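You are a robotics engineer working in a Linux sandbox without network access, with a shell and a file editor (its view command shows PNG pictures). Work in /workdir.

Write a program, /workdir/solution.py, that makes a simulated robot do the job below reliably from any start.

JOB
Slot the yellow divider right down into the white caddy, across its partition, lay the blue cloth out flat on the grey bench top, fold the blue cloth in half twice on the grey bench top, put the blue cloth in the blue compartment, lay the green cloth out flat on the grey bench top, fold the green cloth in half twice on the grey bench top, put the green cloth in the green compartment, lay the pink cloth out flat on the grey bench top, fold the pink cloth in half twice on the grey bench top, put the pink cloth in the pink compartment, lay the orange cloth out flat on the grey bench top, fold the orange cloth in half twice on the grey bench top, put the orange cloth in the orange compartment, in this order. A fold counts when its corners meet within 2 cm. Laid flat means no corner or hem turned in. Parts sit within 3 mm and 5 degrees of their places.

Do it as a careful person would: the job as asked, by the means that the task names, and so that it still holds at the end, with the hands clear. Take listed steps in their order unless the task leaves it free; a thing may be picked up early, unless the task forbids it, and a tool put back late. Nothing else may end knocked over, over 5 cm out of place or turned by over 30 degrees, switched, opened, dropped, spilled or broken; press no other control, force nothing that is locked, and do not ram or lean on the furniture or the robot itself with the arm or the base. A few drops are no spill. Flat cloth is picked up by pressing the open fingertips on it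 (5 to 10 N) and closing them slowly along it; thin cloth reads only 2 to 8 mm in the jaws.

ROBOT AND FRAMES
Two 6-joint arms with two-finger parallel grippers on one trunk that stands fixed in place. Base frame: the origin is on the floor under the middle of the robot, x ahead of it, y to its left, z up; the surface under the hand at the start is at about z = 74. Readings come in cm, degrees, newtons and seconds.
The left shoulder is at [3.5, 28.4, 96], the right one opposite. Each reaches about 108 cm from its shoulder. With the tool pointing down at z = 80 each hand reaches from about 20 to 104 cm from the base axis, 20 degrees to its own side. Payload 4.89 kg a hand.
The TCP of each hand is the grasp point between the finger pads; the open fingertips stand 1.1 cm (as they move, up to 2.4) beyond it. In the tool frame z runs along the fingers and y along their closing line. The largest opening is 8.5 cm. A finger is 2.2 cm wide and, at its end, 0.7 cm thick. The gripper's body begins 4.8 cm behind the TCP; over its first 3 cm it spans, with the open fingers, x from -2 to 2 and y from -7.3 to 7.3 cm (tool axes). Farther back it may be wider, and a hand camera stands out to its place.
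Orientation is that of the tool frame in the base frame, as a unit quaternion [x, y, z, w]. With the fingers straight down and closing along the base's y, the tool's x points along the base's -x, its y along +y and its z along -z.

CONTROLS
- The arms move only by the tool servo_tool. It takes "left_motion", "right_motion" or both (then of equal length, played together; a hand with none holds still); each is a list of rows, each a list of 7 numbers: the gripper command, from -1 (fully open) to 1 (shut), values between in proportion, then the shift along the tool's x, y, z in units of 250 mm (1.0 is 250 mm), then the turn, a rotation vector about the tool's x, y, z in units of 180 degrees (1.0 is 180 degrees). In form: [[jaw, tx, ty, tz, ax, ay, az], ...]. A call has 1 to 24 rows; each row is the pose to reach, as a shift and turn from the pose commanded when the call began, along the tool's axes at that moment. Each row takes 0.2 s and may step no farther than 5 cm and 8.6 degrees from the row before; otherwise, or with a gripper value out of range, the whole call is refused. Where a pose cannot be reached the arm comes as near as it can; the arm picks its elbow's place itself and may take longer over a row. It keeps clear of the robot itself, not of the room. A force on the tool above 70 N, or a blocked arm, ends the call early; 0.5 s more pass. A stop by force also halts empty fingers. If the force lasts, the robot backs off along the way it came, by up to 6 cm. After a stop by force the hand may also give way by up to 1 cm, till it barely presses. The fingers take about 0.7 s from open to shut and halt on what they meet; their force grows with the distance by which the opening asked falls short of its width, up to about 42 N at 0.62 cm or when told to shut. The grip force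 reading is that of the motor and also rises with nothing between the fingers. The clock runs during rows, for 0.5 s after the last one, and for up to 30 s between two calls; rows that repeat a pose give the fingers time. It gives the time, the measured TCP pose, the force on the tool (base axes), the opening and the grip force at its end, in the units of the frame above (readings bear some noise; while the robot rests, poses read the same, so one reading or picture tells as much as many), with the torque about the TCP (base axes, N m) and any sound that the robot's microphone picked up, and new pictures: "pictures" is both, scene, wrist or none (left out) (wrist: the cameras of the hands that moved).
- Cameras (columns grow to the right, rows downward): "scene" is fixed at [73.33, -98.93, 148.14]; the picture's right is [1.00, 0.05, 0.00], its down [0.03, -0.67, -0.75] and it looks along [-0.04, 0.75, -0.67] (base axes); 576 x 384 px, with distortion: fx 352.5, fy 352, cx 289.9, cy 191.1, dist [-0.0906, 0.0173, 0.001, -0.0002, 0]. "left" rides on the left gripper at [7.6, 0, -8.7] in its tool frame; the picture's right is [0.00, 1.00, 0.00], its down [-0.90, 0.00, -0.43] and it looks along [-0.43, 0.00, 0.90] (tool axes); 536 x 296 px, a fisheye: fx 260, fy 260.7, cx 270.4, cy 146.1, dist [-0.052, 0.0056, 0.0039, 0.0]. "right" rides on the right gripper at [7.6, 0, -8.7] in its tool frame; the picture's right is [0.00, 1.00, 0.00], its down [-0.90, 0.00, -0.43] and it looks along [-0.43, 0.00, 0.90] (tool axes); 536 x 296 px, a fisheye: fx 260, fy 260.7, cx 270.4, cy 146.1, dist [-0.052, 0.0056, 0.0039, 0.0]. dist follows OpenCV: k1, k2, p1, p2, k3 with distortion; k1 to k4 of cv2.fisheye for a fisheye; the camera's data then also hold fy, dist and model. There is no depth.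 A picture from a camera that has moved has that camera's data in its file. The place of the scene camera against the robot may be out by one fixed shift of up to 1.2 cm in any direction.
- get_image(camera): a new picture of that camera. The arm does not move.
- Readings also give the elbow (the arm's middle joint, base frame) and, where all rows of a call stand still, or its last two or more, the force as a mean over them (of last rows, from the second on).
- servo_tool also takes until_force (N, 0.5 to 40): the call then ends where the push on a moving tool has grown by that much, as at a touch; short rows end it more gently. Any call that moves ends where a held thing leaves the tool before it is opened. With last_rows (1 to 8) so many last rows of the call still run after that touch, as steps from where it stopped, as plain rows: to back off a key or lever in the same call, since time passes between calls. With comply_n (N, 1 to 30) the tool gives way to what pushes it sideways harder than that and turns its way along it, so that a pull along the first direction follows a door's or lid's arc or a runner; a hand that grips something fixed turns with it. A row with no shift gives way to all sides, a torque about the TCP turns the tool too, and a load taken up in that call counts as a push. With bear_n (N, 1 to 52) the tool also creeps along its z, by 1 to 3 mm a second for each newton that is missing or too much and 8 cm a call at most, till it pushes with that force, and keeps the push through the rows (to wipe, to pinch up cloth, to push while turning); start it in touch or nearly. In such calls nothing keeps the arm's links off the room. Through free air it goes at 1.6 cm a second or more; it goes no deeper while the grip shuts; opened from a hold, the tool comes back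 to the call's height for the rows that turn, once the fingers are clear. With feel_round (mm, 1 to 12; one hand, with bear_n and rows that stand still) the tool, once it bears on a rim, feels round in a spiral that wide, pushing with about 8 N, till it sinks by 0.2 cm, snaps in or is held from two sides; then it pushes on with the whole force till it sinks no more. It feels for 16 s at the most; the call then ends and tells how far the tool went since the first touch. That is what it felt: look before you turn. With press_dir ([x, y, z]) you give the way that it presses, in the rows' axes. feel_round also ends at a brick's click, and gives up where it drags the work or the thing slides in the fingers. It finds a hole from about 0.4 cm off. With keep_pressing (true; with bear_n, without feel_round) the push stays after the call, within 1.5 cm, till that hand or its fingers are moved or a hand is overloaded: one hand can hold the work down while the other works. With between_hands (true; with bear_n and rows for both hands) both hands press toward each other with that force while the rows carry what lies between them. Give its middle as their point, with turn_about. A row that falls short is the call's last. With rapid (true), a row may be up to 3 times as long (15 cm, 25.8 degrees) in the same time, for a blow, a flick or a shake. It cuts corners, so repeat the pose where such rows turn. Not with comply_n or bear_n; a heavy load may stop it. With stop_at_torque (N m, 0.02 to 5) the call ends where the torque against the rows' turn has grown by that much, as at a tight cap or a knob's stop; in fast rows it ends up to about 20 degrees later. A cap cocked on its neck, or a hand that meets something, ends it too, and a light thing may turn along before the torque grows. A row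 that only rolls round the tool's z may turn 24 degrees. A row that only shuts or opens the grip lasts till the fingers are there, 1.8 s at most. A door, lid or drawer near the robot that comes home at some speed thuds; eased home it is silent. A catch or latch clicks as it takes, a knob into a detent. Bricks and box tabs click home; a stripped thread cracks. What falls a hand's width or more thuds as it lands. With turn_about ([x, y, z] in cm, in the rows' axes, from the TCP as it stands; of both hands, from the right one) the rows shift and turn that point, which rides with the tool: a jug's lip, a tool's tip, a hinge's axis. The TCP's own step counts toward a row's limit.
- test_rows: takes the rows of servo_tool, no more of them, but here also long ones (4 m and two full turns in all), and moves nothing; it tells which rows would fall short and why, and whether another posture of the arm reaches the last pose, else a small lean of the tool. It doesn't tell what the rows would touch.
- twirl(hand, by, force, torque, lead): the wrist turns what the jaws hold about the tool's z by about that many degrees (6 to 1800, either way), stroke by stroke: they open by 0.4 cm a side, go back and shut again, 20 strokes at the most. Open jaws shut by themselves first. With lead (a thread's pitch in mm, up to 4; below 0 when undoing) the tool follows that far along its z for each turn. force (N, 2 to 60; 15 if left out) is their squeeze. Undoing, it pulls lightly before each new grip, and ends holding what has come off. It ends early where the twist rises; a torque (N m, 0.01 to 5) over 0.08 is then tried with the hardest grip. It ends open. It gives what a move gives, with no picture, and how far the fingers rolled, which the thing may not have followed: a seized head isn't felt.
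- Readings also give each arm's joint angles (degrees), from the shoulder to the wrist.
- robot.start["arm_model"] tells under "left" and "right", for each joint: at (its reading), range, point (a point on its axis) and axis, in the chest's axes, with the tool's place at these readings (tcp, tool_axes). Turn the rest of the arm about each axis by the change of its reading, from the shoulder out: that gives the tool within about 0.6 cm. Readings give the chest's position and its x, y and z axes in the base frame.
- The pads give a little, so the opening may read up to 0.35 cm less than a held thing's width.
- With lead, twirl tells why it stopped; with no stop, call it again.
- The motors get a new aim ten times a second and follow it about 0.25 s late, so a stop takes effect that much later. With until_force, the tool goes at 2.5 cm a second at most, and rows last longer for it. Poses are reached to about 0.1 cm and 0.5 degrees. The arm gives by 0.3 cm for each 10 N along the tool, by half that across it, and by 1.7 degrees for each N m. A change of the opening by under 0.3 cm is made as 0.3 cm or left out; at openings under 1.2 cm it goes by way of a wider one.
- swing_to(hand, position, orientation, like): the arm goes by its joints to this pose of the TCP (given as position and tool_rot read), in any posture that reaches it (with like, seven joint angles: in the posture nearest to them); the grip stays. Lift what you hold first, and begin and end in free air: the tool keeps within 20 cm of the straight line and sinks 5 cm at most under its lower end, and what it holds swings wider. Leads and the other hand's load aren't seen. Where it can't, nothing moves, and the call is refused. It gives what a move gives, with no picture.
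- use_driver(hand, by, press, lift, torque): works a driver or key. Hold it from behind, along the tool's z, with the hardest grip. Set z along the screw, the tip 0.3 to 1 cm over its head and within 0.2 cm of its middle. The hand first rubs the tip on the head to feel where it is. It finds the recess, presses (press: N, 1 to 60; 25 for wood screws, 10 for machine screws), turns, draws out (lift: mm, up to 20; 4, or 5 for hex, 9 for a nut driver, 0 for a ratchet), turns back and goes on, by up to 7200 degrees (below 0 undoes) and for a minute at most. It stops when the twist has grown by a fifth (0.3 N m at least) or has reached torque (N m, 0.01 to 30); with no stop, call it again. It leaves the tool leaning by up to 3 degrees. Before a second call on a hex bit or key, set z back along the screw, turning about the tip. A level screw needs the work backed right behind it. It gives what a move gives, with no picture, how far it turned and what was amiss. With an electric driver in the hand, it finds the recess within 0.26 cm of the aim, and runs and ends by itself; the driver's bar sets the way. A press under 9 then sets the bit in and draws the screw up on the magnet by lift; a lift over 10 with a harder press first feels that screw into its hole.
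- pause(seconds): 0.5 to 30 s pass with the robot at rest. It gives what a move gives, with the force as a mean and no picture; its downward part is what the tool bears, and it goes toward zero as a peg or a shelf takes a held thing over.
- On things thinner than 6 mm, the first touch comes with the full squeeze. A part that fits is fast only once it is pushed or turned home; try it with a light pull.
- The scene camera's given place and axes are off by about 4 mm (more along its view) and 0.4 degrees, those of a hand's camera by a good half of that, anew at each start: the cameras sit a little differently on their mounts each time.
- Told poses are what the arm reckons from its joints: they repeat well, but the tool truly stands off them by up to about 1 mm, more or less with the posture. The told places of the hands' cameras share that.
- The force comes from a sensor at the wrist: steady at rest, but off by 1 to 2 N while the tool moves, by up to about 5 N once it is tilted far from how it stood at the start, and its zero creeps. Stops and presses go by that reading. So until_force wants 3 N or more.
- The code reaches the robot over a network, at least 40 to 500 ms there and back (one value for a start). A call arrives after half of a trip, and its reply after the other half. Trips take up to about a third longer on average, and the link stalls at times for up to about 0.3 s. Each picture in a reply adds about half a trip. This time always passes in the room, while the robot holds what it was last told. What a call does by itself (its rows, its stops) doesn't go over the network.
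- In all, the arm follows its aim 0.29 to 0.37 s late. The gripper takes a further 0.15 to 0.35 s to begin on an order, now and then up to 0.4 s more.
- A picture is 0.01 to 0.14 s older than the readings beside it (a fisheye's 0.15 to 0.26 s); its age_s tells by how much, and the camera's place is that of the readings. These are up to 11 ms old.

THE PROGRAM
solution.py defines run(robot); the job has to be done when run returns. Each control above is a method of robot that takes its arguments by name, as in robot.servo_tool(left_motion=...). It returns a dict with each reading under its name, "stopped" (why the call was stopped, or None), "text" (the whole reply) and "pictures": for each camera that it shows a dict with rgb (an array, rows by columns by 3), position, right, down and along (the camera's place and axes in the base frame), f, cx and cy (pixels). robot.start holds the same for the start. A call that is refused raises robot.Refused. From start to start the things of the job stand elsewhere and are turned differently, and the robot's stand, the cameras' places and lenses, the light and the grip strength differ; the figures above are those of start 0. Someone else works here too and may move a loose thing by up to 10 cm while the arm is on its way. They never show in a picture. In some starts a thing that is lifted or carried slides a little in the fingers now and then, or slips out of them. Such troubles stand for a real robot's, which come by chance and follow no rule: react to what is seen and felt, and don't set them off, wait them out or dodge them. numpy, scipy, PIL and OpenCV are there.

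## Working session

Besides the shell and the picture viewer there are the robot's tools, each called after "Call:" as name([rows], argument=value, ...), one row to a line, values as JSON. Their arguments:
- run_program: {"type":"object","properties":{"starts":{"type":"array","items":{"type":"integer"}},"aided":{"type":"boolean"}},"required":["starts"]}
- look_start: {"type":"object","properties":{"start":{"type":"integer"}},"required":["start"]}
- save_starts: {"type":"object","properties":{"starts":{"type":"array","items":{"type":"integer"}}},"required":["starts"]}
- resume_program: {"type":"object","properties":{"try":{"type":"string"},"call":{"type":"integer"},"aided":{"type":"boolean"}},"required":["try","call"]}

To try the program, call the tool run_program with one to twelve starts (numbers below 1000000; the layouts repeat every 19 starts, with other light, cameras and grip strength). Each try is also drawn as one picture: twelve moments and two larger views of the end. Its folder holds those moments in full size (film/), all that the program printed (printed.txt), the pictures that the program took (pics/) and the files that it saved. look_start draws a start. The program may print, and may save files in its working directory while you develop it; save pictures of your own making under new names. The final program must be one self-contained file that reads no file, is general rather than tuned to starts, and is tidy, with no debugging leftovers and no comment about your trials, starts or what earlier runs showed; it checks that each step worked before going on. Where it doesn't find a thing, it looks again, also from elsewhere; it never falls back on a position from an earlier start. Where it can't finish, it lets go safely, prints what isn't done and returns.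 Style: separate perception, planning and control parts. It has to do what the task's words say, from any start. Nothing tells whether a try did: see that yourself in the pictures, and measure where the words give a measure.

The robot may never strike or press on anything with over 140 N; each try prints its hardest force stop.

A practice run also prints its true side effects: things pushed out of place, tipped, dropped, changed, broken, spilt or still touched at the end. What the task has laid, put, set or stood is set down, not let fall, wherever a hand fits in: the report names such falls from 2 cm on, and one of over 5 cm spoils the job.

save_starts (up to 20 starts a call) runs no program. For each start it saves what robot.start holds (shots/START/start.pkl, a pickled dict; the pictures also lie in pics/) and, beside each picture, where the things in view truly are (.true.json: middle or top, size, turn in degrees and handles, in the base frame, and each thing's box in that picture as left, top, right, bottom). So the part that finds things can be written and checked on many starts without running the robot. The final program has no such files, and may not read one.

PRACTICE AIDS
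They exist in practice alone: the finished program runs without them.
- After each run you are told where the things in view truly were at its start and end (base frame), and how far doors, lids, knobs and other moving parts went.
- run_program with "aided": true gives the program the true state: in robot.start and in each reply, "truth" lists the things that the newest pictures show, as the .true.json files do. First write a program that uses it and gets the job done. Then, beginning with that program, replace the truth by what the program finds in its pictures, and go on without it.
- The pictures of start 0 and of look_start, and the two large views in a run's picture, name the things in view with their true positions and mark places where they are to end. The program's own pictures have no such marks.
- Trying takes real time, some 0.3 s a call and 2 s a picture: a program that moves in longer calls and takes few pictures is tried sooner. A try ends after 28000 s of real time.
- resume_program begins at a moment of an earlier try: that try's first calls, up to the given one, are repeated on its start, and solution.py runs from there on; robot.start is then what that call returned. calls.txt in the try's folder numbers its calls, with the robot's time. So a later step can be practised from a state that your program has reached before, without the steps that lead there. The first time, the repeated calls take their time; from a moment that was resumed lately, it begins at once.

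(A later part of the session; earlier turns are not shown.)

```bash
cd /workdir && cat src/p6_hands.py src/p5_control.py
```

```text
class Hands:
    """What the hands do over the bench."""

    def __init__(self, arms, reach):
        self.arms, self.reach = arms, reach

    def route(self, *stages):
        """The way to the first of some stages and on through the others; a hand that has no part in them rests."""
        now = self.arms.poses()
        route = self.reach.route(now, stages[0]) + [self.reach.with_rests(stage, now) for stage in stages[1:]]
        moving = [hand for hand in HANDS
                  if hand in stages[0] or not all(self.arms.is_at(hand, stage[hand]) for stage in route)]
        return [{hand: stage[hand] for hand in moving} for stage in route]

    def travel(self, *stages):
        self.arms.follow(self.route(*stages))

    def choose(self, plans):
        """The first of some plans that the arms can carry out."""
        for plan in itertools.islice((plan for plan in plans if plan.suits(self.reach)), 40):
            if self.arms.can_follow(self.route(*plan.landmarks(self.reach))):
                return plan
        raise Trouble("the arms cannot get at it")

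    def lifts(self, hands, *heights):
        return [{hand: now.raised(height) for hand, now in self.arms.poses(hands).items()} for height in heights]

    def holding(self, least=0.02):
        return [hand for hand in HANDS if self.arms.opening[hand] == 0 and self.arms.width(hand) > least]

    def check_hold(self, hands, least=0.02):
        if len(self.holding(least)) < len(hands):
            raise Trouble("the fingers hold nothing")

    def feel(self, hand, point, yaw, above=1.2, press=4):
        """Presses the shut fingertips on a surface at about a point. Gives the surface's height."""
        pose = touching(point, point[2], yaw)
        self.travel({hand: pose.raised(above)})
        self.arms.move([{hand: pose.raised(-1.0)}], step=0.25, until_force=press)
        self.arms.move(self.lifts([hand], 0, 0, 0), bear_n=press)
        return self.arms.pose(hand).tips[2]

    # ---- the divider ----

    def take(self, hand, grip):
        self.arms.follow([{hand: grip}], step=0.5, until_force=8)
        self.arms.shut([hand])
        self.check_hold([hand])

    def carry(self, hand, goal):
        """Lifts what a hand holds straight up to a goal's height, and takes it there."""
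        self.arms.follow([{hand: self.arms.pose(hand).at(z=goal.position[2])}, {hand: goal}, {hand: goal}], step=2)
        self.check_hold([hand])

    def slot(self, hand, seat):
        """Works the held divider down toward its seat. Gives how far above it the divider has stopped."""
        self.arms.move([{hand: pose} for pose in slotting(seat)], step=0.3, until_force=18)
        self.check_hold([hand])
        return self.arms.pose(hand).position[2] - divider_grip(seat).position[2]

    def put_back(self, hand, grip):
        self.carry(hand, grip.raised(7))
        self.arms.move([{hand: grip}], step=0.4, until_force=8)

    # ---- cloth ----

    def pinch(self, poses):
        """Presses the open fingertips on cloth, shuts them along it and lifts a little."""
        self.travel(*({hand: pose.raised(height) for hand, pose in poses.items()} for height in (0.9, 0.4, 0.18)))
        self.arms.shut(poses, rows=int(1.4 * max(pose.opening for pose in poses.values()) + 0.6), bear_n=7)
        self.arms.move(self.lifts(poses, 0.25, 0.3, 0.35, 0.5, 3))
        self.check_hold(poses, 0.12)

    def lay(self, plan, opening=2.4):
        """Lays the hanging cloth down and lets go of it."""
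        self.check_hold(plan.grips)
        self.arms.follow(plan.descent(), step=2.7)
        self.arms.open(plan.grips, opening)
        self.arms.move([plan.retreat(opening)], step=2)

    def spread(self, plan):
        """Lifts a cloth till it hangs free, and lays it down along the plan's track."""
        self.pinch(plan.grips)
        self.arms.follow(plan.ascent(self.reach), step=4)
        self.lay(self.stretch(plan) if len(plan.grips) == 2 else plan, 1.5)

    def stretch(self, plan):
        """Draws the hands apart till the cloth between them is just taut. Gives the plan for that span."""
        widest = replace(plan, track=plan.track.spanning(1.3 * CLOTH_SIDE))
        self.arms.move([widest.hanging()], step=0.2, until_force=3)
        left, right = self.arms.poses().values()
        return replace(plan, track=plan.track.spanning(norm(left.tips - right.tips) - 0.4))

    def stroke(self, plan):
        self.travel(*plan.approach())
        self.arms.follow(plan.push(), bear_n=5)

    def fold(self, plan):
        self.pinch(plan.grips)
        self.arms.follow(plan.ascent(self.reach), step=2.7)
        self.lay(plan)

    def clamp(self, edge, thickness=0.0):
        """Takes all layers of a folded cloth: one finger stands on it, the other scrapes its edges up to that one."""
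        self.travel(*(edge.clamping(CLAMP_OPENING, thickness, height) for height in (1.5, 0.6, 0.2)))
        openings = CLAMP_OPENING, CLAMP_OPENING, *np.linspace(CLAMP_OPENING, LEAST_OPENING, 10)
        self.arms.move([edge.clamping(opening, thickness) for opening in openings], bear_n=5)
        if max(map(self.arms.width, edge.yaws)) > LEAST_OPENING + 1.2:
            raise Trouble("a finger is caught")
        self.arms.move([edge.clamping(0, thickness)] * 3)
        self.arms.move([edge.clamping(0, thickness, 0.4), edge.at(0, 1.5, 4.5)])
        self.check_hold(edge.yaws, 0.12)

    def flip(self, plan):
        self.clamp(plan.edge)
        self.arms.follow(plan.ascent(self.reach), step=2.7)
        self.lay(plan, 1.6)
        self.stroke(plan.smoothing())

    def let_go(self, spot):
        """Opens and clears the hands. A cloth that hangs from them is first laid down about a spot."""
        held = self.arms.poses(self.holding())
        if any(pose.tips[2] > spot[2] + 5 for pose in held.values()):
            shift = spot - np.mean([pose.tips for pose in held.values()], 0)
            stages = [{hand: self.reach.drawn_in(hand, pose.but(position=pose.position + by)) for hand, pose in held.items()}
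                      for by in (at_height(shift, 0) - [7, 0, 0], shift + [7, 0, 2])]
            self.arms.move(self.route(*stages), step=2.7)
        self.arms.open(HANDS, 3.0)
        self.arms.move([{hand: self.reach.drawn_in(hand, now.raised(8)) for hand, now in self.arms.poses().items()}])


class Lookout:
    """Takes the hands' cameras to where they are needed, and keeps what they have shown."""

    def __init__(self, hands):
        self.hands, self.arms, self.reach = hands, hands.arms, hands.reach
        self.bench = BenchMap()
        self.caddy = None
        self.bare_labels = set(CLOTHS)
        self.hand = "right"  # the leading hand, which is the one on the caddy's side

    @property
    def z(self):
        return self.reach.bench_z

    def look_from(self, hand, pose):
        pose = self.reach.drawn_in(hand, pose)
        self.arms.move(self.hands.route({hand: pose}, {hand: pose}))
        return self.arms.look(hand)

    def look_down(self, xy, height):
        """Takes a picture from over a place, with the leading hand where it can get there."""
        options = {hand: self.reach.lookout(hand, xy, self.z + height, self.arms.pose(hand).yaw) for hand in HANDS}
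        hand = min(HANDS, key=lambda hand: options[hand][0] + 5 * (hand != self.hand))
        view = self.look_from(hand, options[hand][1] or self.reach.rest(hand))
        if self.caddy:
            self.bench.update(view, self.z)
        return view

    def search(self, name, spot, first_views):
        """Gives what 'spot' finds in the first picture that shows it, looking over the whole bench if need be."""
        further = (self.look_down(xy, 50) for xy in ((60, -40), (75, -15), (45, -15), (45, 25), (75, 25)))
        for view in itertools.chain(first_views, further):
            found = spot(view)
            if found:
                return found, view
        raise Trouble(f"the {name} is nowhere to be seen")

    def note_caddy(self, caddy):
        self.caddy = caddy
        self.bench.solids["caddy"] = rectangle(caddy.position, caddy.yaw, CADDY_SIDE + 2, CADDY_SIDE + 2)

    def see_caddy(self):
        caddy, view = self.search("caddy", lambda view: spot_caddy(view, self.z),
                                  [self.look_down(self.caddy.position[:2], 42)])
        if self.bare_labels:
            self.note_caddy(measure_caddy([view], caddy, self.bare_labels)[0])
        elif norm(caddy.position - self.caddy.position) > 1.5:
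            self.note_caddy(caddy)
        return view

    def survey(self):
        """Finds the caddy, and from it the bench's height and the true place of the leading hand's camera."""
        self.note_caddy(self.search("caddy", lambda view: spot_caddy(view, self.z), [self.arms.look("scene")])[0])
        self.hand = min(HANDS, key=lambda hand: norm(self.caddy.position - self.reach.base[hand]))
        views, side = [self.see_caddy()], SIDE[self.hand]
        for inward, height, yaw, lean in ((8, 32, 90, -22), (0, 20, 0, -18), (-4, 30, -90, -22), (34, 30, -90, 8)):
            place = self.caddy.position[:2] - [0, side * inward]
            views.append(self.look_from(self.hand, viewpoint(place, self.z + height, -side * yaw, lean)))
        caddy, _ = measure_caddy(views, self.caddy, calibrate=True, height_leeway=5)
        floor = self.hands.feel(self.hand, caddy.to_base([*LABELS["blue"], 0]), 0.0)
        caddy, self.arms.mount_error[self.hand] = measure_caddy(
            views, Placed(at_height(caddy.position, floor), caddy.yaw), calibrate=True)
        self.note_caddy(caddy)
        self.reach.bench_z = floor - CADDY_FLOOR
        return views

    def see_divider(self):
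        """Measures the caddy, and the divider in its stand."""
        views = self.survey()
        divider, _ = self.search("upright divider", lambda view: spot_divider(view, self.z + 5.8), views)
        divider = measure_divider(views, replace(divider, yaw=wrap(divider.yaw, 180)))
        self.bench.solids["stand"] = rectangle(divider.position, divider.yaw, *STAND_SIZE)
        return divider

    def see_cloth(self, colour, height, thickness, near=None):
        """Looks at a cloth, from elsewhere if need be, till its whole outline shows. None if it isn't on the bench."""
        elsewhere = [(55, 0), (75, 25), (75, -25), (50, 35)]
        cloth = None
        for _ in range(7):
            near = self.bench.place_of(colour) if near is None else near
            if near is None and not elsewhere:
                break
            near = elsewhere.pop(0) if near is None else near
            cloth = find_cloth(self.look_down(near, height), colour, self.z + thickness, near, self.bench.solids["caddy"])
            if cloth and cloth.whole:
                break
            near, height = cloth and cloth.middle, min(height + 5, 55)
        return cloth


# ======================================================================================
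# Control
# ======================================================================================

class Arms:
    """Moves the hands through poses of the base frame, and takes pictures."""

    MOST_ROWS = 24

    def __init__(self, robot):
        self.robot = robot
        self.reply = robot.start
        self.opening = {hand: self.width(hand) if self.width(hand) > 1.0 else 0.0 for hand in HANDS}
        self.tint = {}
        self.mount_error = {}

    def width(self, hand):
        return min(self.reply[f"{hand}_gripper_width"], FULL_OPENING)

    def pose(self, hand):
        axes = Rotation.from_quat(self.reply[f"{hand}_tool_rot"]).as_matrix()
        yaw, pitch, roll = Rotation.from_matrix(axes @ np.diag([-1.0, 1.0, -1.0])).as_euler("ZYX", degrees=True)
        joints = self.reply[f"{hand}_joint angles"]
        yaw = wrap(yaw, about=SIDE[hand] * (joints[-1] - joints[0]))
        return Pose(np.array(self.reply[f"{hand}_position"], float), yaw, -pitch, self.opening[hand], roll)

    def poses(self, hands=HANDS):
        return {hand: self.pose(hand) for hand in hands}

    def view_of(self, camera, picture):
        if camera not in self.tint:
            self.tint[camera] = View.tint_of(picture)
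        return View(picture, self.tint[camera], self.mount_error.get(camera))

    def look(self, camera):
        return self.view_of(camera, self.robot.get_image(camera=camera)["pictures"][camera])

    def jaw_command(self, opening):
        return 1 - 2 * np.clip(opening, LEAST_OPENING, FULL_OPENING) / FULL_OPENING if opening > 0.01 else 1.0

    def rows(self, paths):
        """The controls' arguments for equally long lists of poses, one row for each."""
        motions = {}
        for hand, now in self.poses(paths).items():
            rows, turned = motions.setdefault(f"{hand}_motion", []), np.zeros(3)
            for pose in paths[hand]:
                short = Rotation.from_matrix(now.axes.T @ pose.axes).as_rotvec() / np.pi
                long = short - 2 * unit(short)
                turned = short if norm(short - turned) <= norm(long - turned) else long
                shift = now.axes.T @ (pose.position - now.position) / 25.0
                rows.append(np.r_[self.jaw_command(pose.opening), shift, turned].tolist())
        return motions

    def paths(self, stages, step, step_turn=8.0):
        """Divides the straight ways between stages into rows. Each stage gives poses for the same hands."""
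        paths = {hand: [pose] for hand, pose in self.poses(stages[0]).items()}
        for stage in stages:
            legs = {hand: (paths[hand][-1], stage[hand]) for hand in paths}
            count = int(np.ceil(max(max(norm(b.position - a.position) / step, 1,
                                        np.hypot(abs(b.yaw - a.yaw) + abs(b.roll - a.roll), b.lean - a.lean) / step_turn)
                                    for a, b in legs.values())))
            for hand, (a, b) in legs.items():
                paths[hand] += [a.toward(b, (row + 1) / count) for row in range(count)]
        return {hand: path[1:] for hand, path in paths.items()}

    def can_follow(self, stages):
        """Asks the robot whether the arms would get through the stages."""
        paths = {hand: path[:self.MOST_ROWS] for hand, path in self.paths(stages, 100, 120).items()}
        try:
            reply = self.robot.test_rows(**self.rows(paths))
        except self.robot.Refused:
            return True
        return not any(f"{hand} hand would fall short" in reply for hand in HANDS)

    def play(self, paths, **options):
        """Plays equally long lists of poses. Gives why it stopped, or None."""
        try:
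            self.reply = self.robot.servo_tool(**self.rows(paths), **options)
        except self.robot.Refused as refusal:
            raise Trouble(f"a move was refused ({refusal})") from refusal
        for hand, path in paths.items():
            self.opening[hand] = path[-1].opening
        return self.reply["stopped"]

    def move(self, stages, step=4.5, **options):
        """Moves hands together along straight lines through stages. Gives why it stopped, or None."""
        paths = self.paths(stages, step)
        while any(paths.values()):
            part = {hand: path[:self.MOST_ROWS] for hand, path in paths.items()}
            stopped, done = self.play(part, **options), self.MOST_ROWS
            if stopped and "left the tool" in stopped and any(self.opening[hand] > 0 for hand in part):
                done = int(np.argmin(sum(norm([pose.position for pose in path] - self.pose(hand).position)
                                         for hand, path in part.items())))
            elif stopped:
                return stopped
            elif "bear_n" not in options and not self.arrive({hand: path[-1] for hand, path in part.items()}, step):
                return "a hand fell short of its goal"
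            paths = {hand: path[done:] for hand, path in paths.items()}
        return None

    def is_at(self, hand, goal):
        now = self.pose(hand)
        return norm(now.position - goal.position) < 1.0 and abs(now.yaw - goal.yaw) + abs(now.lean - goal.lean) < 5

    def arrive(self, goals, step):
        """Whether the hands are at their goals, or get there at a second go."""
        if not all(self.is_at(*item) for item in goals.items()):
            self.play({hand: path[:self.MOST_ROWS] for hand, path in self.paths([goals] * 2, step).items()})
        return all(self.is_at(*item) for item in goals.items())

    def follow(self, stages, **options):
        """A move that has to reach its end."""
        stopped = self.move(stages, **options)
        if stopped:
            raise Trouble(stopped)

    def shut(self, hands, rows=3, **options):
        """Shuts the fingers in even steps, with the hands at rest."""
        return self.play({hand: [now.but(opening=width) for width in
                                 (*np.linspace(now.opening, LEAST_OPENING, rows), 0.0, 0.0)]
                          for hand, now in self.poses(hands).items()}, **options)

    def open(self, hands, opening):
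        self.play({hand: [now.but(opening=opening)] * 2 for hand, now in self.poses(hands).items()})
```

```bash
cd /workdir && cat src/e25.py && cat rr.sh && ./rr.sh 037
```

```text
OFFS = [(0,0),(0,5),(-5,0),(-15,0),(-10,0),(0,10),(5,0),(-10,5),(0,-5),(5,5),(-10,-5),(5,-10)]
def prelude(robot):
    lo = Lookout(Hands(Arms(robot), Reach(robot.start))); lo.survey()
    lo.bench.solids["stand"] = rectangle(lo.caddy.position + [0, 21, 0], 0, 34, 5)
    s = ClothStep(lo, "blue"); s.moves = iter(range(6)); s.leeway = 5
    s.near = np.array(TRUTH["blue cloth"]["centre"][:2])
    return lo, s
def first(s):
    H = s.hands
    c = s.lay_flat()
    spot = s.spot(); plan = H.choose(first_folds(c, spot, s.reach, s.room(), s.laid)); note_sides(s.colour, plan, 1)
    H.fold(plan); s.note_laid(spot, plan)
    return s.see(42, 0.4)
_un = Cloth.unevenness
Cloth.unevenness = lambda self: _un(self) - 0.3 * (_un(self) > 0)
def report(s, tag, open_corner, *more):
    cloth = s.see(30, 0.7); e = cloth.second_fold_error(open_corner)
    print("\nRES", tag, _N[0], *more, layers("blue", s.laid), f"E{e:.1f}", "top", round(TRUTH["blue cloth"]["top_z"] - 74, 1)); return cloth
def run(robot):
    try: trial(Spy(robot))
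    except Stop: print("VAR STOP")
    except Exception: print("RES", _tb.format_exc()[-130:].replace("\n", " "))
def layers(colour, way):
    c = corners_of(colour)[order()][[1, 0, 3, 2]]; m = np.array(TRUTH[colour + " cloth"]["centre"]); q = c[:3, :2] - c[3, :2]
    lat = leftward(way) * np.sign((c[:, :2].mean(0) - m[:2]) @ leftward(way))
    return f"M {norm(c[:, None, :2] - c[:, :2]).max():.1f} {norm(c[:, None] - c).max():.1f} {fmt(q @ way)}{fmt(q @ lat)} z{fmt(c[:, 2] - 74)}"
def pressed(H, edge, openings):
    H.travel(*(edge.at(openings[0] / 2 - back, h, 0, openings[0]) for back, h in ((1.0, 2.0), (0.6, 0.8), (0, 0.4), (0, 0.2))))
    H.arms.move([edge.at(max(o / 2, 0.4), 0.2, 0, o) for o in (openings[0], *openings)], bear_n=6)
def trial(robot):
    lo, s = prelude(robot); H, A = s.hands, s.arms
    k = OFFS.index(which(robot)); both = k % 2 == 0; S = "KKM"[k % 3]
    doubled = first(s); z = s.reach.bench_z; crease = s.laid
    f = H.choose(second_folds(doubled.frame, z, s.room())); e = f.track.way; LAY[2] = (corners_of("blue")[:, :2] - doubled.middle) @ e
    open_corner = unit(e - crease); oh = min(HANDS, key=lambda h: f.grips[h].xy @ crease)
    H.clamp(f.edge); A.follow(f.ascent(s.reach), step=2.7); A.look(oh); w = f"{A.width(oh):.2f}/{A.width(OTHER[oh]):.2f}"; H.lay(f, 1.6); H.stroke(f.smoothing())
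    s.note_laid(doubled.middle + 6.4 * e, f)
    cloth = report(s, "F", open_corner, f"T{f.tilt} w{heading(e):.0f}", w)
    t = f.track.moved(f.track.origin + [0, 0, 0.45], 0, BITE - 1.2 - 4.9)
    if not both: t = Track(t.origin + at_height(t.sense * SIDE[oh] * leftward(e) * (t.span / 2 + 0.7), 0), e, {oh: t.yaws[oh]})
    pressed(H, t, [3.7, 3.7, 3.2, 2.7, 2.2, 1.8, 1.4, 0, 0]); A.move([t.at(o / 2, 0.2, 0, o) for o in (1.6, 1.6, 2.1, 2.6, 3.1, 3.6, 4.1, 4.6, 4.6)], bear_n=5)
    cloth = report(s, "    d" + "d" * both, open_corner)
    goal = Placed(lo.caddy.to_base([*LABELS["blue"], 0]), lo.caddy.yaw)
    if S == "K": plans = stowings(cloth, unit(e + crease), goal, s.reach)
    else:
        hem = max(cloth.hems(), key=lambda h: h.outward @ crease); way = hem.outward; off = 1.0
        place = at_height(hem.ends.mean(0) - BITE * way + off * e, z); options = []
        for hand, quarter, side, tilt in itertools.product(HANDS, (90, -90), (0, 90, 180, 270), (20, 0)):
            yaw = wrap(heading(way) + quarter, about=s.reach.bearing(hand, place)); edge = Track(place, way, {hand: yaw})
            by = wrap(goal.yaw + side + quarter, about=s.reach.bearing(hand, goal.position)) - yaw
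            options.append((abs(by) + abs(yaw) / 4 + 100 * (hand == "left") - 4 * tilt, Stowing(edge.clamping(6.2), edge.moved(goal.position + off * at_height(direction(heading(e) + by), 0), by, 1.6), 8.4, 2, tilt, 1.0, edge)))
        plans = in_order(options)
    plan = H.choose(p for p in plans if not s.room().is_hard(footing(p.edge))); (hand,) = plan.grips
    H.clamp(plan.edge, 0.42); A.follow([plan.edge.at(-2.5, 4.5)] * 2, step=2); A.look(hand); n = _N[0]
    _pickle.dump((plan.edge.origin, plan.edge.way, np.zeros((4, 3))), open(f"edge{_N[0]}.pk", "wb"))
    A.follow(plan.ascent(s.reach), step=2.7); A.look(hand); w = A.width(hand)
    top = lambda: round(TRUTH["blue cloth"]["top_z"] - 74, 1)
    H.lay(plan, 1.8); A.look(hand); before = layers("blue", plan.turned(e))[:10], top()
    H.stroke(plan.smoothing()); view = lo.look_down(goal.position[:2], 30)
    print("\nRES    ", S, n, w, *before, _N[0], layers("blue", plan.turned(e)), top())
#!/bin/bash
for d in runs/$1_*; do echo -n "${d: -3} "; grep -h "^RES" $d/log.txt | sed -E "s/[(),']//g" | cut -c5-200; done
209 F 67 T40 w-135 0.81/0.41 M 1.6 2.2 [-1.3 -0.3 0.3][0.3 0.4 0.3] z[1.7 1.4 0.2 0.1] E-0.3 top 1.8
    dd 72 M 1.6 1.7 [-1.3 -0.1 0.3][0.3 0.4 0.3] z[1.1 1.2 0.3 0.1] E-0.3 top 1.4
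    K 79 0.41 M 1.6 1.7  2.7 89 M 2.1 2.3 [0.8 1.1 1.0][-1.9 -1.0 -0.5] z[1.7 1.6 0.5 0.9] 2.2
211 F 61 T40 w-152 0.36/0.41 M 1.0 1.5 [-0.4 0.3 -0.2][-0.5 -0.5 0.4] z[1.7 1.5 0.5 0.4] E-0.1 top 2.0
    dd 66 M 1.0 1.4 [-0.3 0.5 -0.1][-0.4 -0.5 0.3] z[1.3 1.3 0.4 0.2] E0.0 top 2.0
    M 73 0.65 M 1.7 1.7  2.9 83 M 1.7 1.7 [0.5 0.8 1.4][-1.7 -1.3 -0.6] z[1.7 1.7 1.0 1.5] 2.6
212 F 56 T40 w-30 0.44/0.35 M 1.1 2.0 [-0.8 -0.2 0.3][0.2 -0.3 0.2] z[1.8 1.7 0.2 0.1] E-0.0 top 1.9
    d 61 M 0.8 1.5 [-0.7 -0.3 -0.2][0.3 -0.1 0.1] z[1.4 1.2 0.2 0.1] E-0.4 top 1.6
    K 68 0.35 M 4.3 4.3  2.8 79 M 4.2 4.2 [2.6 2.9 3.0][3.2 2.9 3.0] z[1.5 1.3 0.5 0.6] 2.6
213 F 56 T40 w-152 0.36/0.32 M 2.0 2.1 [1.2 1.6 -0.1][0.1 -0.7 0.3] z[1.5 1.2 0.5 0.2] E-0.0 top 2.9
    dd 61 M 1.8 2.0 [1.2 1.7 0.1][0.3 -0.7 0.0] z[1.6 1.1 0.4 0.3] E-0.1 top 1.6
    K 68 0.36 M 2.9 2.9  2.0 78 M 2.8 2.8 [2.6 2.6 0.5][-0.2 -1.1 0.1] z[1.4 1.2 1.0 0.9] 2.0
215 F 63 T40 w-151 0.32/0.32 M 3.6 3.7 [2.8 3.6 0.4][-0.7 -0.7 0.2] z[1.6 1.4 0.7 0.5] E0.3 top 1.7
    d 68 M 2.7 2.9 [2.5 2.7 0.2][-0.2 0.0 0.2] z[1.5 1.3 0.5 0.3] E0.6 top 1.7
    M 75 0.64 M 2.8 3.0  2.6 85 M 2.9 3.0 [2.8 2.9 0.5][0.0 0.2 0.1] z[1.9 1.5 1.1 0.8] 2.5
216 F 61 T40 w-151 0.36/0.65 M 0.9 1.6 [0.5 0.9 0.2][-0.2 -0.3 0.3] z[1.6 1.4 0.2 0.1] E-0.3 top 1.9
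    dd 66 M 0.7 1.7 [0.3 0.7 0.1][0.3 0.0 0.3] z[1.7 1.4 0.2 0.1] E-0.3 top 1.9
    K 73 0.4 M 1.0 2.1  2.7 83 M 1.9 2.8 [1.6 1.2 0.5][-1.0 -0.3 -0.1] z[2.5 1.7 0.5 0.5] 2.8
218 F 56 T40 w-150 0.44/0.44 M 0.5 1.7 [0.1 0.4 0.2][-0.4 -0.0 0.1] z[1.7 1.7 0.2 0.1] E-0.2 top 1.9
    d 61 M 0.9 1.6 [-0.4 0.5 0.3][-0.3 -0.1 0.1] z[1.6 1.4 0.2 0.1] E-0.2 top 1.7
    K 69 0.56 M 2.1 2.3  2.2 79 M 2.2 2.5 [1.5 2.0 1.2][-1.0 -0.9 -0.4] z[1.9 1.7 0.5 0.6] 2.2
220 F 57 T40 w-150 0.92/0.48 M 0.8 1.7 [-0.0 0.7 0.0][0.4 0.4 0.1] z[1.7 1.5 0.2 0.1] E-0.3 top 1.9
    dd 62 M 1.0 1.4 [0.1 0.8 0.1][0.4 0.6 0.3] z[1.4 1.1 0.2 0.1] E-0.3 top 1.9
    M 69 0.64 M 0.8 1.7  2.8 79 M 0.8 1.6 [0.5 0.8 0.4][0.0 0.1 0.0] z[2.0 1.7 0.6 0.5] 2.3
222 F 57 T40 w-150 0.40/0.20 M 1.2 2.4 [-1.0 0.0 0.2][0.1 0.4 0.5] z[2.1 1.7 0.1 0.1] E-0.4 top 2.1
    d 62 M 1.3 2.0 [-1.0 0.2 0.3][0.3 0.5 0.5] z[1.7 1.4 0.2 0.1] E-0.4 top 1.8
    K 69 0.4 M 1.7 2.1  2.1 79 M 1.7 2.1 [0.1 1.1 1.4][-0.4 -0.5 -0.8] z[2.1 1.7 0.5 0.6] 2.1
226   File "solution.py" line 1683 in lay_flat     raise Trouble"it would not lie flat" <run_path>.Trouble: it would not lie flat 
227 F 59 T40 w150 0.36/0.36 M 2.0 2.2 [-2.0 -0.3 -0.2][-0.3 0.7 0.6] z[0.7 1.7 0.2 0.1] E-0.3 top 1.9
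    d 64 M 2.7 2.7 [-2.7 -1.1 -0.3][0.1 1.3 0.7] z[0.6 1.4 0.2 0.1] E0.3 top 1.8
    M 71 0.67 M 2.7 2.7  5.2 82 M 2.4 2.4 [-2.0 -0.2 0.4][0.1 -0.1 -0.3] z[1.0 2.0 0.7 0.5] 2.3
229 F 58 T40 w-150 0.39/0.60 M 0.9 1.9 [-0.5 0.2 0.4][0.3 0.0 -0.0] z[1.9 1.8 0.3 0.1] E-0.3 top 1.9
    d 63 M 1.0 1.6 [-0.5 0.4 0.4][0.3 0.0 0.0] z[1.6 1.5 0.3 0.1] E0.1 top 1.8
    K 70 0.44 M 1.3 2.1  2.2 80 M 0.9 1.8 [-0.0 0.8 0.9][-0.3 -0.5 -0.3] z[2.1 2.0 0.5 0.5] 2.1
```

```bash
cd /workdir && cat src/p2_cloth.py
```

```text
# ---- the cloths and the room on the bench ----------------------------------------------

@dataclass
class Corner:
    """A corner of a cloth's outline."""
    tip: np.ndarray
    ahead: np.ndarray  # the way its side runs, anticlockwise round the cloth
    behind: np.ndarray  # the way its other side runs
    straight: tuple  # how far each of these two sides runs straight
    place: float  # how far along the outline it lies
    promise: float  # how much it looks like one of the cloth's own four corners, lying flat
    pointed: float  # 1 for a right or sharp angle, less for a blunt one


@dataclass
class Hem:
    """A side of a cloth that lies nearly flat."""
    ends: np.ndarray
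    outward: np.ndarray
    short: np.ndarray  # at either end, how much of the cloth's length is missing between this side and the opposite one
    nicks: np.ndarray  # at either end, how much of the corner is missing


class Cloth:
    """A cloth's outline as seen from above."""

    STEP = 0.2

    def __init__(self, outline, top):
        self.top = top
        outline = ndimage.gaussian_filter1d(outline, 1.5, axis=0, mode="wrap")
        run = np.r_[0, np.cumsum(norm(np.roll(outline, -1, 0) - outline))]
        self.perimeter = run[-1]
        places = np.arange(0, self.perimeter, self.STEP)
        self.outline = np.stack([np.interp(places, run[:-1], c, period=self.perimeter) for c in outline.T], -1)
        self.area = area(self.outline)
        self.opened = self.area / CLOTH_SIDE ** 2
        self.middle = centroid(self.outline)
        outward = -leftward(unit(np.roll(self.outline, -2, 0) - np.roll(self.outline, 2, 0)))
        self.whole = bool(top.read(top.seen, self.outline + 0.5 * outward).min() > 0.5)
        beside, beyond = (top.read(top.hsv[..., 2], self.outline + gap * outward) for gap in (0.7, 2.0))
        self.shadow = np.clip(1 - beside / (beyond + 1e-6), 0, 0.3)

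    def stretch_of(self, index, start, end):
        """The indices of the outline between two distances from one of its points."""
        return (index + np.round(np.linspace(start, end, int(abs(end - start) / self.STEP) + 1) / self.STEP)
                ).astype(int) % len(self.outline)

    def corners(self):
        reach = int(1.6 / self.STEP)
        ahead = np.roll(self.outline, -reach, 0) - self.outline
        before = self.outline - np.roll(self.outline, reach, 0)
        bend = np.degrees(np.arctan2(cross(before, ahead), (before * ahead).sum(1)))
        peaks = (bend > 30) & (bend == ndimage.maximum_filter1d(bend, 2 * reach + 1, mode="wrap"))
        return [self.corner_at(index) for index in np.flatnonzero(peaks)]

    def corner_at(self, index):
        lines, straight, roughness = [], [], 0.0
        for sense in (1, -1):
            near = self.outline[self.stretch_of(index, 0.8 * sense, 3.8 * sense)]
            point, way = fit_line(near)
            lines.append((point, way))
            roughness = max(roughness, cross(way, near - point).std())
            far = self.outline[self.stretch_of(index, 0.8 * sense, CLOTH_SIDE * sense)] - point
            astray = abs(cross(way, far)) > 0.25 + 0.08 * (far @ way)
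            straight.append(0.8 + self.STEP * np.argmax(np.r_[astray, True]))
        (_, ahead), (_, behind) = lines
        angle = np.degrees(np.arctan2(cross(ahead, behind), ahead @ behind)) % 360
        tip = crossing(*lines) if 60 < angle < 135 else self.outline[index]
        blunt = norm(tip - self.outline[index])
        shadow = self.shadow[self.stretch_of(index, -4, 4)].mean()
        doubt = (((angle - 90) / 14) ** 2 + (roughness / 0.11) ** 2 + (max(blunt - 0.4, 0) / 0.7) ** 2
                 + (max(shadow - 0.01, 0) / 0.04) ** 2 + (3 / min(straight)) ** 2)
        return Corner(tip if blunt < 1.2 else self.outline[index], ahead, behind, tuple(straight),
                      index * self.STEP, float(1 / (1 + doubt / 3) ** 2), float(np.clip((145 - angle) / 45, 0, 1)))

    @cached_property
    def frame(self):
        """The corners, anticlockwise, of the four straight sides that fit the outline best."""
        box = rectangle(*bounding_box(self.outline))
        sides = []
        for a, b in zip(box, np.roll(box, -1, 0)):
            point, way = a, unit(b - a)
            share = (self.outline - a) @ way / norm(b - a)
            for tolerance in (1.2, 0.5, 0.3):
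                near = (abs(cross(way, self.outline - point)) < tolerance) & (abs(share - 0.5) < 0.4)
                if near.sum() * self.STEP > 0.3 * norm(b - a):
                    point, way = fit_line(self.outline[near][np.argsort(share[near])])
            sides.append((point, way))
        return np.array([crossing(sides[k - 1], sides[k]) for k in range(4)])

    @property
    def sides(self):
        return norm(np.roll(self.frame, -1, 0) - self.frame)

    def dent(self):
        """How far the outline strays from its frame."""
        return max(abs(depth_inside(self.outline, point)) for point in along_sides(self.frame, 12))

    def unevenness(self):
        """By how much the outline falls short of that of a flat cloth; zero or less if nothing is turned in."""
        diagonals = np.ptp(self.outline @ unit(self.frame[:2] - self.frame[2:]).T, axis=0)
        return max(CLOTH_SIDE - 1.0 - self.sides.min(), self.dent() - 1.0, np.sqrt(2) * CLOTH_SIDE - 1.9 - diagonals.min())

    def hems(self):
        for k in range(4):
            a, b, c, d = np.roll(self.frame, -k, 0)
            yield Hem(np.array([a, b]), -leftward(unit(b - a)), np.clip(CLOTH_SIDE - 0.3 - norm([d - a, c - b]), 0, 4),
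                      np.array([max(-depth_inside(self.outline, end), 0) for end in (a, b)]))

    def stagger(self, toward):
        """How far apart the layers of a folded cloth end at the corner that lies toward a direction."""
        before, corner, after = np.roll(self.frame, 1 - np.argmax(self.frame @ toward), 0)[:3]
        near = self.outline[norm(self.outline - corner) < 9]
        ways = unit(corner - before), unit(corner - after)
        tips = [near[np.argmax(near @ (outward + 0.25 * along))] for outward, along in (ways, ways[::-1])]
        return float(norm(tips[0] - tips[1]))

    def first_fold_error(self, crease):
        """By how much the outline falls short of that of a well doubled cloth; zero or less if the corners meet."""
        stagger = max(self.stagger(sense * leftward(crease) - crease) for sense in (1, -1))
        widths, lengths = np.sort(self.sides).reshape(2, 2)
        return max(lengths[1] - CLOTH_SIDE - 0.65, CLOTH_SIDE - 1.5 - lengths[0], widths[1] - CLOTH_SIDE / 2 - 0.75,
                   stagger - 1.4, self.dent() - 1.3)

    def second_fold_error(self, open_corner):
        """The same for a cloth that is folded twice."""
        return max(self.sides.max() - CLOTH_SIDE / 2 - 0.42, self.stagger(open_corner) - 1.5, self.dent() - 1.2)


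def fit_line(points):
    """A point on the line through the points, and the way that they run along it."""
    middle = points.mean(0)
    way = np.linalg.svd(points - middle, full_matrices=False)[2][0]
    return middle, way if way @ (points[-1] - points[0]) >= 0 else -way


def crossing(first, second):
    (p, u), (q, v) = first, second
    return p + u * cross(q - p, v) / cross(u, v)


def find_cloth(view, colour, z, near, ignore=None):
    """The cloth of a colour near a place, or None. What lies in the polygon 'ignore' is left out."""
    top = TopView(view, z, near, 30, 0.12)
    wanted = ~top.filled(ignore) if ignore is not None else True
    core = top.mask(colour) & wanted
    rough = top.outlines(core, 45)
    if not rough:
        return None
    patch = top.filled(rough[0])
    hue, saturation = COLOURS[colour][0], np.median(top.hsv[..., 1][patch & core])
    mask = (abs(wrap(top.hsv[..., 0] - hue)) < COLOURS[colour][1] + 4) & (top.hsv[..., 1] > 0.5 * saturation)
    mask &= ndimage.binary_dilation(patch, iterations=12) & wanted
    return Cloth(top.outlines(ndimage.binary_closing(mask | patch & ndimage.binary_erosion(patch, iterations=4),
                                                     iterations=2), 0)[0], top)


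def stowing_error(view, caddy, colour, open_corner):
    """By how much a cloth falls short of lying folded within its compartment. Its outline takes in its label."""
    middle = caddy.to_base([*LABELS[colour], 0.3])
    cloth = find_cloth(view, colour, middle[2], middle)
    if cloth is None or not label_covered(view, caddy, colour):
        return np.inf
    farthest = abs(caddy.to_own(at_height(cloth.outline, middle[2]))[:, :2] - LABELS[colour]).max()
    return max(farthest - 9.2, cloth.sides.max() - 14.8, cloth.stagger(open_corner) - 1.4)


def places_in_caddy(view, caddy, colour):
    """The places, clear of the caddy's walls, that show a cloth's colour; those off its own label first."""
    places = [place for label in sorted(LABELS, key=lambda label: label == colour) for place in on_label(label, 5)]
    return [caddy.to_base(place) for place in places
            if view.share_of(colour, caddy.to_base(at_height(along_sides(rectangle(place, 0, 3, 3), 3), 0.5))) > 0.8]


class BenchMap:
    """What covers the bench, kept up to date from the pictures."""

    CENTRE, HALF, CELL = (65.0, 0.0), 70, 0.5

    def __init__(self):
        steps = np.arange(int(2 * self.HALF / self.CELL) + 1) * self.CELL - self.HALF
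        self.xy = self.CENTRE + np.stack(np.meshgrid(steps, steps, indexing="ij"), -1)
        self.known, self.blocked = np.zeros((2, len(steps), len(steps)), bool)
        self.cloths = {colour: self.known.copy() for colour in CLOTHS}
        self.solids = {}  # the outlines of the caddy and of the divider's stand

    def cells(self, polygon):
        points = np.round((polygon - self.xy[0, 0]) / self.CELL).astype(np.int32)[:, ::-1]
        return cv2.fillPoly(np.zeros(self.known.shape, np.uint8), [points.copy()], 1) > 0

    def update(self, view, bench_z):
        top = TopView(view, bench_z, self.CENTRE, self.HALF, self.CELL)
        seen = top.seen & (norm(self.xy - view.position[:2]) < view.position[2] - bench_z)
        self.known |= seen
        bare, outside = seen.copy(), ~self.cells(self.solids["caddy"])
        for colour, layer in self.cloths.items():
            cloth = ndimage.binary_opening(top.mask(colour) & outside, iterations=2)
            layer[seen] = ndimage.binary_fill_holes(ndimage.binary_dilation(cloth, iterations=2))[seen]
            bare &= ~layer
        self.blocked[bare] = ((top.hsv[..., 1] > 0.14) | (top.hsv[..., 2] < 0.64))[bare]

    def near_edge(self):
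        """Where, seen from the caddy toward the robot, the bench ends."""
        x, y = np.moveaxis(self.xy, -1, 0)
        counted = self.known & (abs(y) < 25) & (x < self.solids["caddy"][:, 0].min() + 3)
        mostly_floor = (self.blocked & counted).sum(1) > np.maximum(0.7 * counted.sum(1), 20 / self.CELL)
        return x[mostly_floor].max(initial=0)

    def place_of(self, colour):
        patches, count = ndimage.label(self.cloths[colour])
        sizes = np.bincount(patches.ravel())[1:] * self.CELL ** 2
        return self.xy[patches == 1 + np.argmax(sizes)].mean(0) if count and sizes.max() > 60 else None

    def forget(self, colour):
        self.cloths[colour][:] = False

    def cloths_in(self, polygon):
        inside = self.cells(polygon)
        return [colour for colour, layer in self.cloths.items() if layer[inside].sum() * self.CELL ** 2 > 25]


class Room:
    """What is in one cloth's way on the bench: other cloths less so than hard things and the bench's end."""

    def __init__(self, bench, colour):
        self.bench = bench
        hard = [ndimage.binary_opening(bench.blocked | ~bench.known, iterations=2), bench.xy[..., 0] <= bench.near_edge(),
                *map(bench.cells, bench.solids.values())]
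        soft = [layer for other, layer in bench.cloths.items() if other != colour]
        self.hindrance = np.float32(np.any(soft, 0) + 2.0 * np.any(hard, 0))

    def crowding(self, polygon):
        return self.hindrance[self.bench.cells(polygon)].sum() * self.bench.CELL ** 2

    def is_hard(self, polygon):
        return self.hindrance[self.bench.cells(polygon)].max(initial=0) > 1

    def fingers_fit(self, place):
        return (self.crowding(rectangle(place, 0, 8, 8)) < 110
                and all(depth_inside(outline, place) < -3.2 for outline in self.bench.solids.values()))
```

```bash
cd /workdir && cat src/dev.py src/dev2.py src/dev3.py src/cap.py; cat lg.sh; cat pv.py
```

```text
# ---- dev only
import time as _time, pickle as _pickle, traceback as _tb
_LOG = open("log.txt", "w"); _T0 = _time.time(); TRUTH = {}; _N = [0]
def print(*x):
    _LOG.write(" ".join(map(str, x)) + "\n"); _LOG.flush()
np.set_printoptions(precision=2, suppress=True, linewidth=200)
def which(robot):
    x, y, _ = TRUTH["white cloth caddy"]["centre"]; return round(x - 64), round(y + 42)
def _note(r):
    t = r.get("truth")
    if t:
        for x in (t.get("things") if isinstance(t, dict) else t): TRUTH[x["name"]] = x
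class Stop(BaseException): pass
CAP = [1800]
class Spy:
    def __init__(s, robot):
        s._r = robot; s.start = robot.start; s.Refused = robot.Refused; _note(robot.start); s.last = robot.start
    def __getattr__(s, name):
        def call(**kw):
            if _time.time() - _T0 > CAP[0] and name == "test_rows": raise Stop
            _N[0] += 1
            r = getattr(s._r, name)(**kw); _note(r)
            who = ">".join(f.name for f in _tb.extract_stack()[-7:-1] if f.name not in ("play", "move", "go", "<module>", "_run_code", "_run_module_as_main", "run", "wrapped"))
            if name == "get_image":
                p = r["pictures"][kw["camera"]]
                _pickle.dump(dict(pic=p, cam=kw["camera"], truth=dict(TRUTH), who=who), open(f"v{_N[0]:04d}.pkl", "wb"))
                print(f"  #{_N[0]} {who} {kw['camera']}")
            elif name == "test_rows": print(f"  #{_N[0]} test", max(map(len, kw.values())), r["text"][:300].replace("\n", " | "))
            elif "clock" in r:
                hs = [h for h in HANDS if h + "_motion" in kw]
                extra = [e for e in r["text"].split("chest axes")[-1].split("\n")[1:] if not e.startswith("truth")]
                print(f"  #{_N[0]} {_time.time()-_T0:.0f}s t={r['clock']} {who}", *[f"| {h[0]} {r[h+'_position']} F{r.get(h+'_mean force', r[h+'_contact_force'])} w{r[h+'_gripper_width']} g{r[h+'_grip_force']}" for h in hs], *([">>", extra] if extra else []))
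            return r
        return call
def show(name):
    t = TRUTH.get(name)
    if t: print("TRUE", name, *([t["own_corners"], t["lies_open"], t["top_z"]] if "own_corners" in t else [t["centre"], t["yaw"], t.get("tilt")]))
def dist(name):
    t = TRUTH.get(name + " cloth")
    if not t or "own_corners" not in t: return "?"
    c = np.array(t["own_corners"]); return f"{[round(float(norm(c[i, :2] - c[j, :2])), 1) for i, j in ((0, 1), (1, 2), (2, 3), (3, 0), (0, 2), (1, 3))]} {(c[:, 2] - 74).round(1)} {t['lies_open']} top{round(t['top_z'] - 74, 1)}".replace(",", "")
def _after(cls, name, f):
    o = getattr(cls, name)
    def wrapped(self, *a, **k):
        r = None
        try: r = o(self, *a, **k); return r
        finally: f(self, r, *a)
    setattr(cls, name, wrapped)
def _seen(self, c, colour, height, thickness, *a):
    head = "SEE", _N[0], colour, thickness, "|", f"t{self.arms.reply['clock']:.0f}"
    if c is None: print("VAR NOCLOTH")
    elif thickness < 0.3 and c.opened < 0.78: print(*head, round(c.opened, 2))
    else: print(*head, f"u{c.unevenness():.2f}" if thickness < 0.3 else f"{c.sides.round(1)} d{c.dent():.1f}", "| T", dist(colour))
_after(Lookout, "see_cloth", _seen)
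_LOOK = [0]
_after(Arms, "look", lambda *a: _LOOK.__setitem__(0, _N[0]))
def _chosen(self, p, *a):
    if p is None: return
    f = lambda g: [(h[0], *[round(float(x), 1) for x in (*q.tips[:2], q.yaw, q.lean)]) for h, q in g.items()]
    if isinstance(p, Stroking): print("PLAN", _LOOK[0], repr(f(p.at(0, 0, 0, 1.5))), "|", "st" + "/".join(f"{heading(t.way):.0f}" for t in p.tracks))
    else: print("PLAN", _LOOK[0], repr(f(p.grips)), "|", len(p.grips), f"way{heading(p.track.way):.0f} ", f"t{p.tilt}" * (p.tilt not in (0, 40)), f"d{p.drag}" * (p.drag == 4))
_after(Hands, "choose", _chosen)
_after(Hands, "pinch", lambda self, r, poses: print("W", [self.arms.width(h) for h in poses]))
_after(Hands, "clamp", lambda self, r, c, *a: print("W", [self.arms.width(h) for h in c.yaws]))
_after(Hands, "stretch", lambda self, r, p: r and print("SPAN", round(r.track.span)))
_after(Hands, "slot", lambda self, r, *a: print("VAR SLOT", r and round(r, 2), self.arms.reply["clock"]))
_after(DividerStep, "feel_in_slot", lambda self, r: (print("FELT", r and (r.position, round(r.dip, 2))), show("yellow divider")))
_after(Cloth, "first_fold_error", lambda self, r, w: print(f"E{r:.2f}"))
_after(Cloth, "second_fold_error", lambda self, r, w: print(f"E{r:.2f} st{self.stagger(w):.1f}"))
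_se = stowing_error
def stowing_error(view, caddy, colour, w):
    r = _se(view, caddy, colour, w); print("SEE", _N[0], colour, 1.0, f"| E{r:.2f} | T", dist(colour)); return r
def label_in_place(view, caddy, colour):
    print(f"L{view.share_of(colour, caddy.to_base(along_sides(on_label(colour, LABEL_SIDE - 1.6), 10))):.2f}"); return True
_run = run
def run(robot):
    try: _run(Spy(robot))
    except Stop: print("VAR STOP")
    except Exception: print("VAR", _tb.format_exc()[-700:])
LAY = {}
def corners_of(colour): return np.array(TRUTH[colour + " cloth"]["own_corners"])
def note_sides(colour, plan, k):
    if colour + " cloth" not in TRUTH: return
    h, g = next(iter(plan.grips.items())); way = direction(heading(plan.track.way) - plan.track.yaws[h] + g.yaw)
    LAY[k] = (corners_of(colour)[:, :2] - np.mean([p.tips[:2] for p in plan.grips.values()], 0)) @ way
    LAY["z"] = corners_of(colour)[:, 2] - 74
def order(): return np.argsort([{(0, 0): 0, (1, 0): 1, (1, 1): 2, (0, 1): 3}[int(a > 0), int(b > 0)] for a, b in zip(LAY[1], LAY[2])])
def fmt(v): return "[" + " ".join(f"{x:.1f}" for x in v) + "]"
def layers(colour, way):
    c = corners_of(colour)[order()]; m = np.array(TRUTH[colour + " cloth"]["centre"]); q = c[:, :2] - c[0, :2]
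    lat = leftward(way) * np.sign((c[:, :2].mean(0) - m[:2]) @ leftward(way))
    return f"MAX {norm(c[:, None, :2] - c[:, :2]).max():.1f} long{fmt(-q[1:] @ way)} lat{fmt(q[1:] @ lat)} z{fmt(c[:, 2] - 74)}"
_AM = {'left': {'at': [10.23, 14.58, 0.0, 92.03, 106.61, 90.01, 10.23], 'range': [[-170.0, 170.0], [-95.0, 112.0], [0.0, 0.0], [2.0, 164.0], [-66.0, 273.0], [-170.0, 170.0], [-175.0, 175.0]], 'point': [[6.0, 42.0, 0.0], [3.55, 28.42, 0.0], [3.55, 28.42, 0.0], [16.41, 39.41, 41.13], [53.37, 32.74, 29.92], [51.12, 20.24, 29.92], [60.96, 18.47, 19.92]], 'axis': [[0.0, 0.0, -1.0], [0.1776, 0.9841, 0.0], [0.0, 0.0, 0.0], [0.1776, 0.9841, 0.0], [-0.1776, -0.9841, 0.0], [0.9841, -0.1776, -0.0001], [0.0001, -0.0003, 1.0]], 'slides': [False, False, False, False, False, False, False], 'tcp': [60.96, 18.47, 5.72], 'tool_axes': [[-1.0, 0.0, 0.0001], [0.0, 1.0, 0.0003], [-0.0001, 0.0003, -1.0]]}, 'right': {'at': [-4.86, -7.1, 0.0, 104.7, 97.55, 89.95, -4.87], 'range': [[-170.0, 170.0], [-95.0, 112.0], [0.0, 0.0], [2.0, 164.0], [-66.0, 273.0], [-170.0, 170.0], [-175.0, 175.0]], 'point': [[6.0, -42.0, 0.0], [7.17, -28.25, 0.0], [7.17, -28.25, 0.0], [0.83, -40.86, 42.17], [39.54, -44.15, 36.98], [40.62, -31.49, 36.98], [50.57, -32.33, 26.98]], 'axis': [[0.0, 0.0, 1.0], [0.0846, 0.9964, 0.0], [0.0, 0.0, 0.0], [0.0846, 0.9964, 0.0], [-0.0846, -0.9964, 0.0], [-0.9964, 0.0846, 0.0009], [-0.0009, 0.0009, -1.0]], 'slides': [False, False, False, False, False, False, False], 'tcp': [50.56, -32.32, 12.77], 'tool_axes': [[-1.0, -0.0003, 0.0009], [-0.0003, 1.0, 0.0009], [-0.0009, 0.0009, -1.0]]}}
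def resumed(robot):
    robot = Spy(robot); robot.start = dict(robot.start)
    robot.start.setdefault("arm_model", _AM)
    lo = Lookout(Hands(Arms(robot), Reach(robot.start))); lo.arms.look("scene")
    lo.note_caddy(Placed(at_height(np.array(TRUTH["grey bench top"]["top"]) - [6, 29.3, 0], 74.37), 0.0)); lo.reach.bench_z = 73.92
    lo.bench.solids["stand"] = rectangle(lo.caddy.position + [0, 21, 0], 0, *STAND_SIZE)
    return lo
CAP[0] = 1800
#!/bin/bash
awk -v a=$2 -v b=$3 '{n=substr($1,2)+0} /^  #/ && n>=a && n<=b && $2!="test"' runs/$1/log.txt | sed 's/ [0-9]*s t=/ /; s/[a-z_]*>\([a-z_]\)/\1/g; s/ g[0-9.]*//g; s/, / /g' | cut -c1-${4:-170}
import sys,pickle,glob,cv2,numpy as np
from mont import mont
T=[]
for a in sys.argv[3:]:
    d,ns=a.split(':')
    for n in ns.split(','):
        x=pickle.load(open(f'runs/{d}/v{int(n):04d}.pkl','rb')); im=np.ascontiguousarray(x['pic']['rgb'][:,:,::-1])
        if x['cam']!='scene' and sys.argv[2]!='1': im=np.ascontiguousarray(im[40:,120:420])
        cv2.putText(im,f"{d[-3:]}#{n}",(2,12),0,0.45,(0,0,255),1); T.append(im)
mont(T,'v/a.png',int(sys.argv[1]),float(sys.argv[2]))
```

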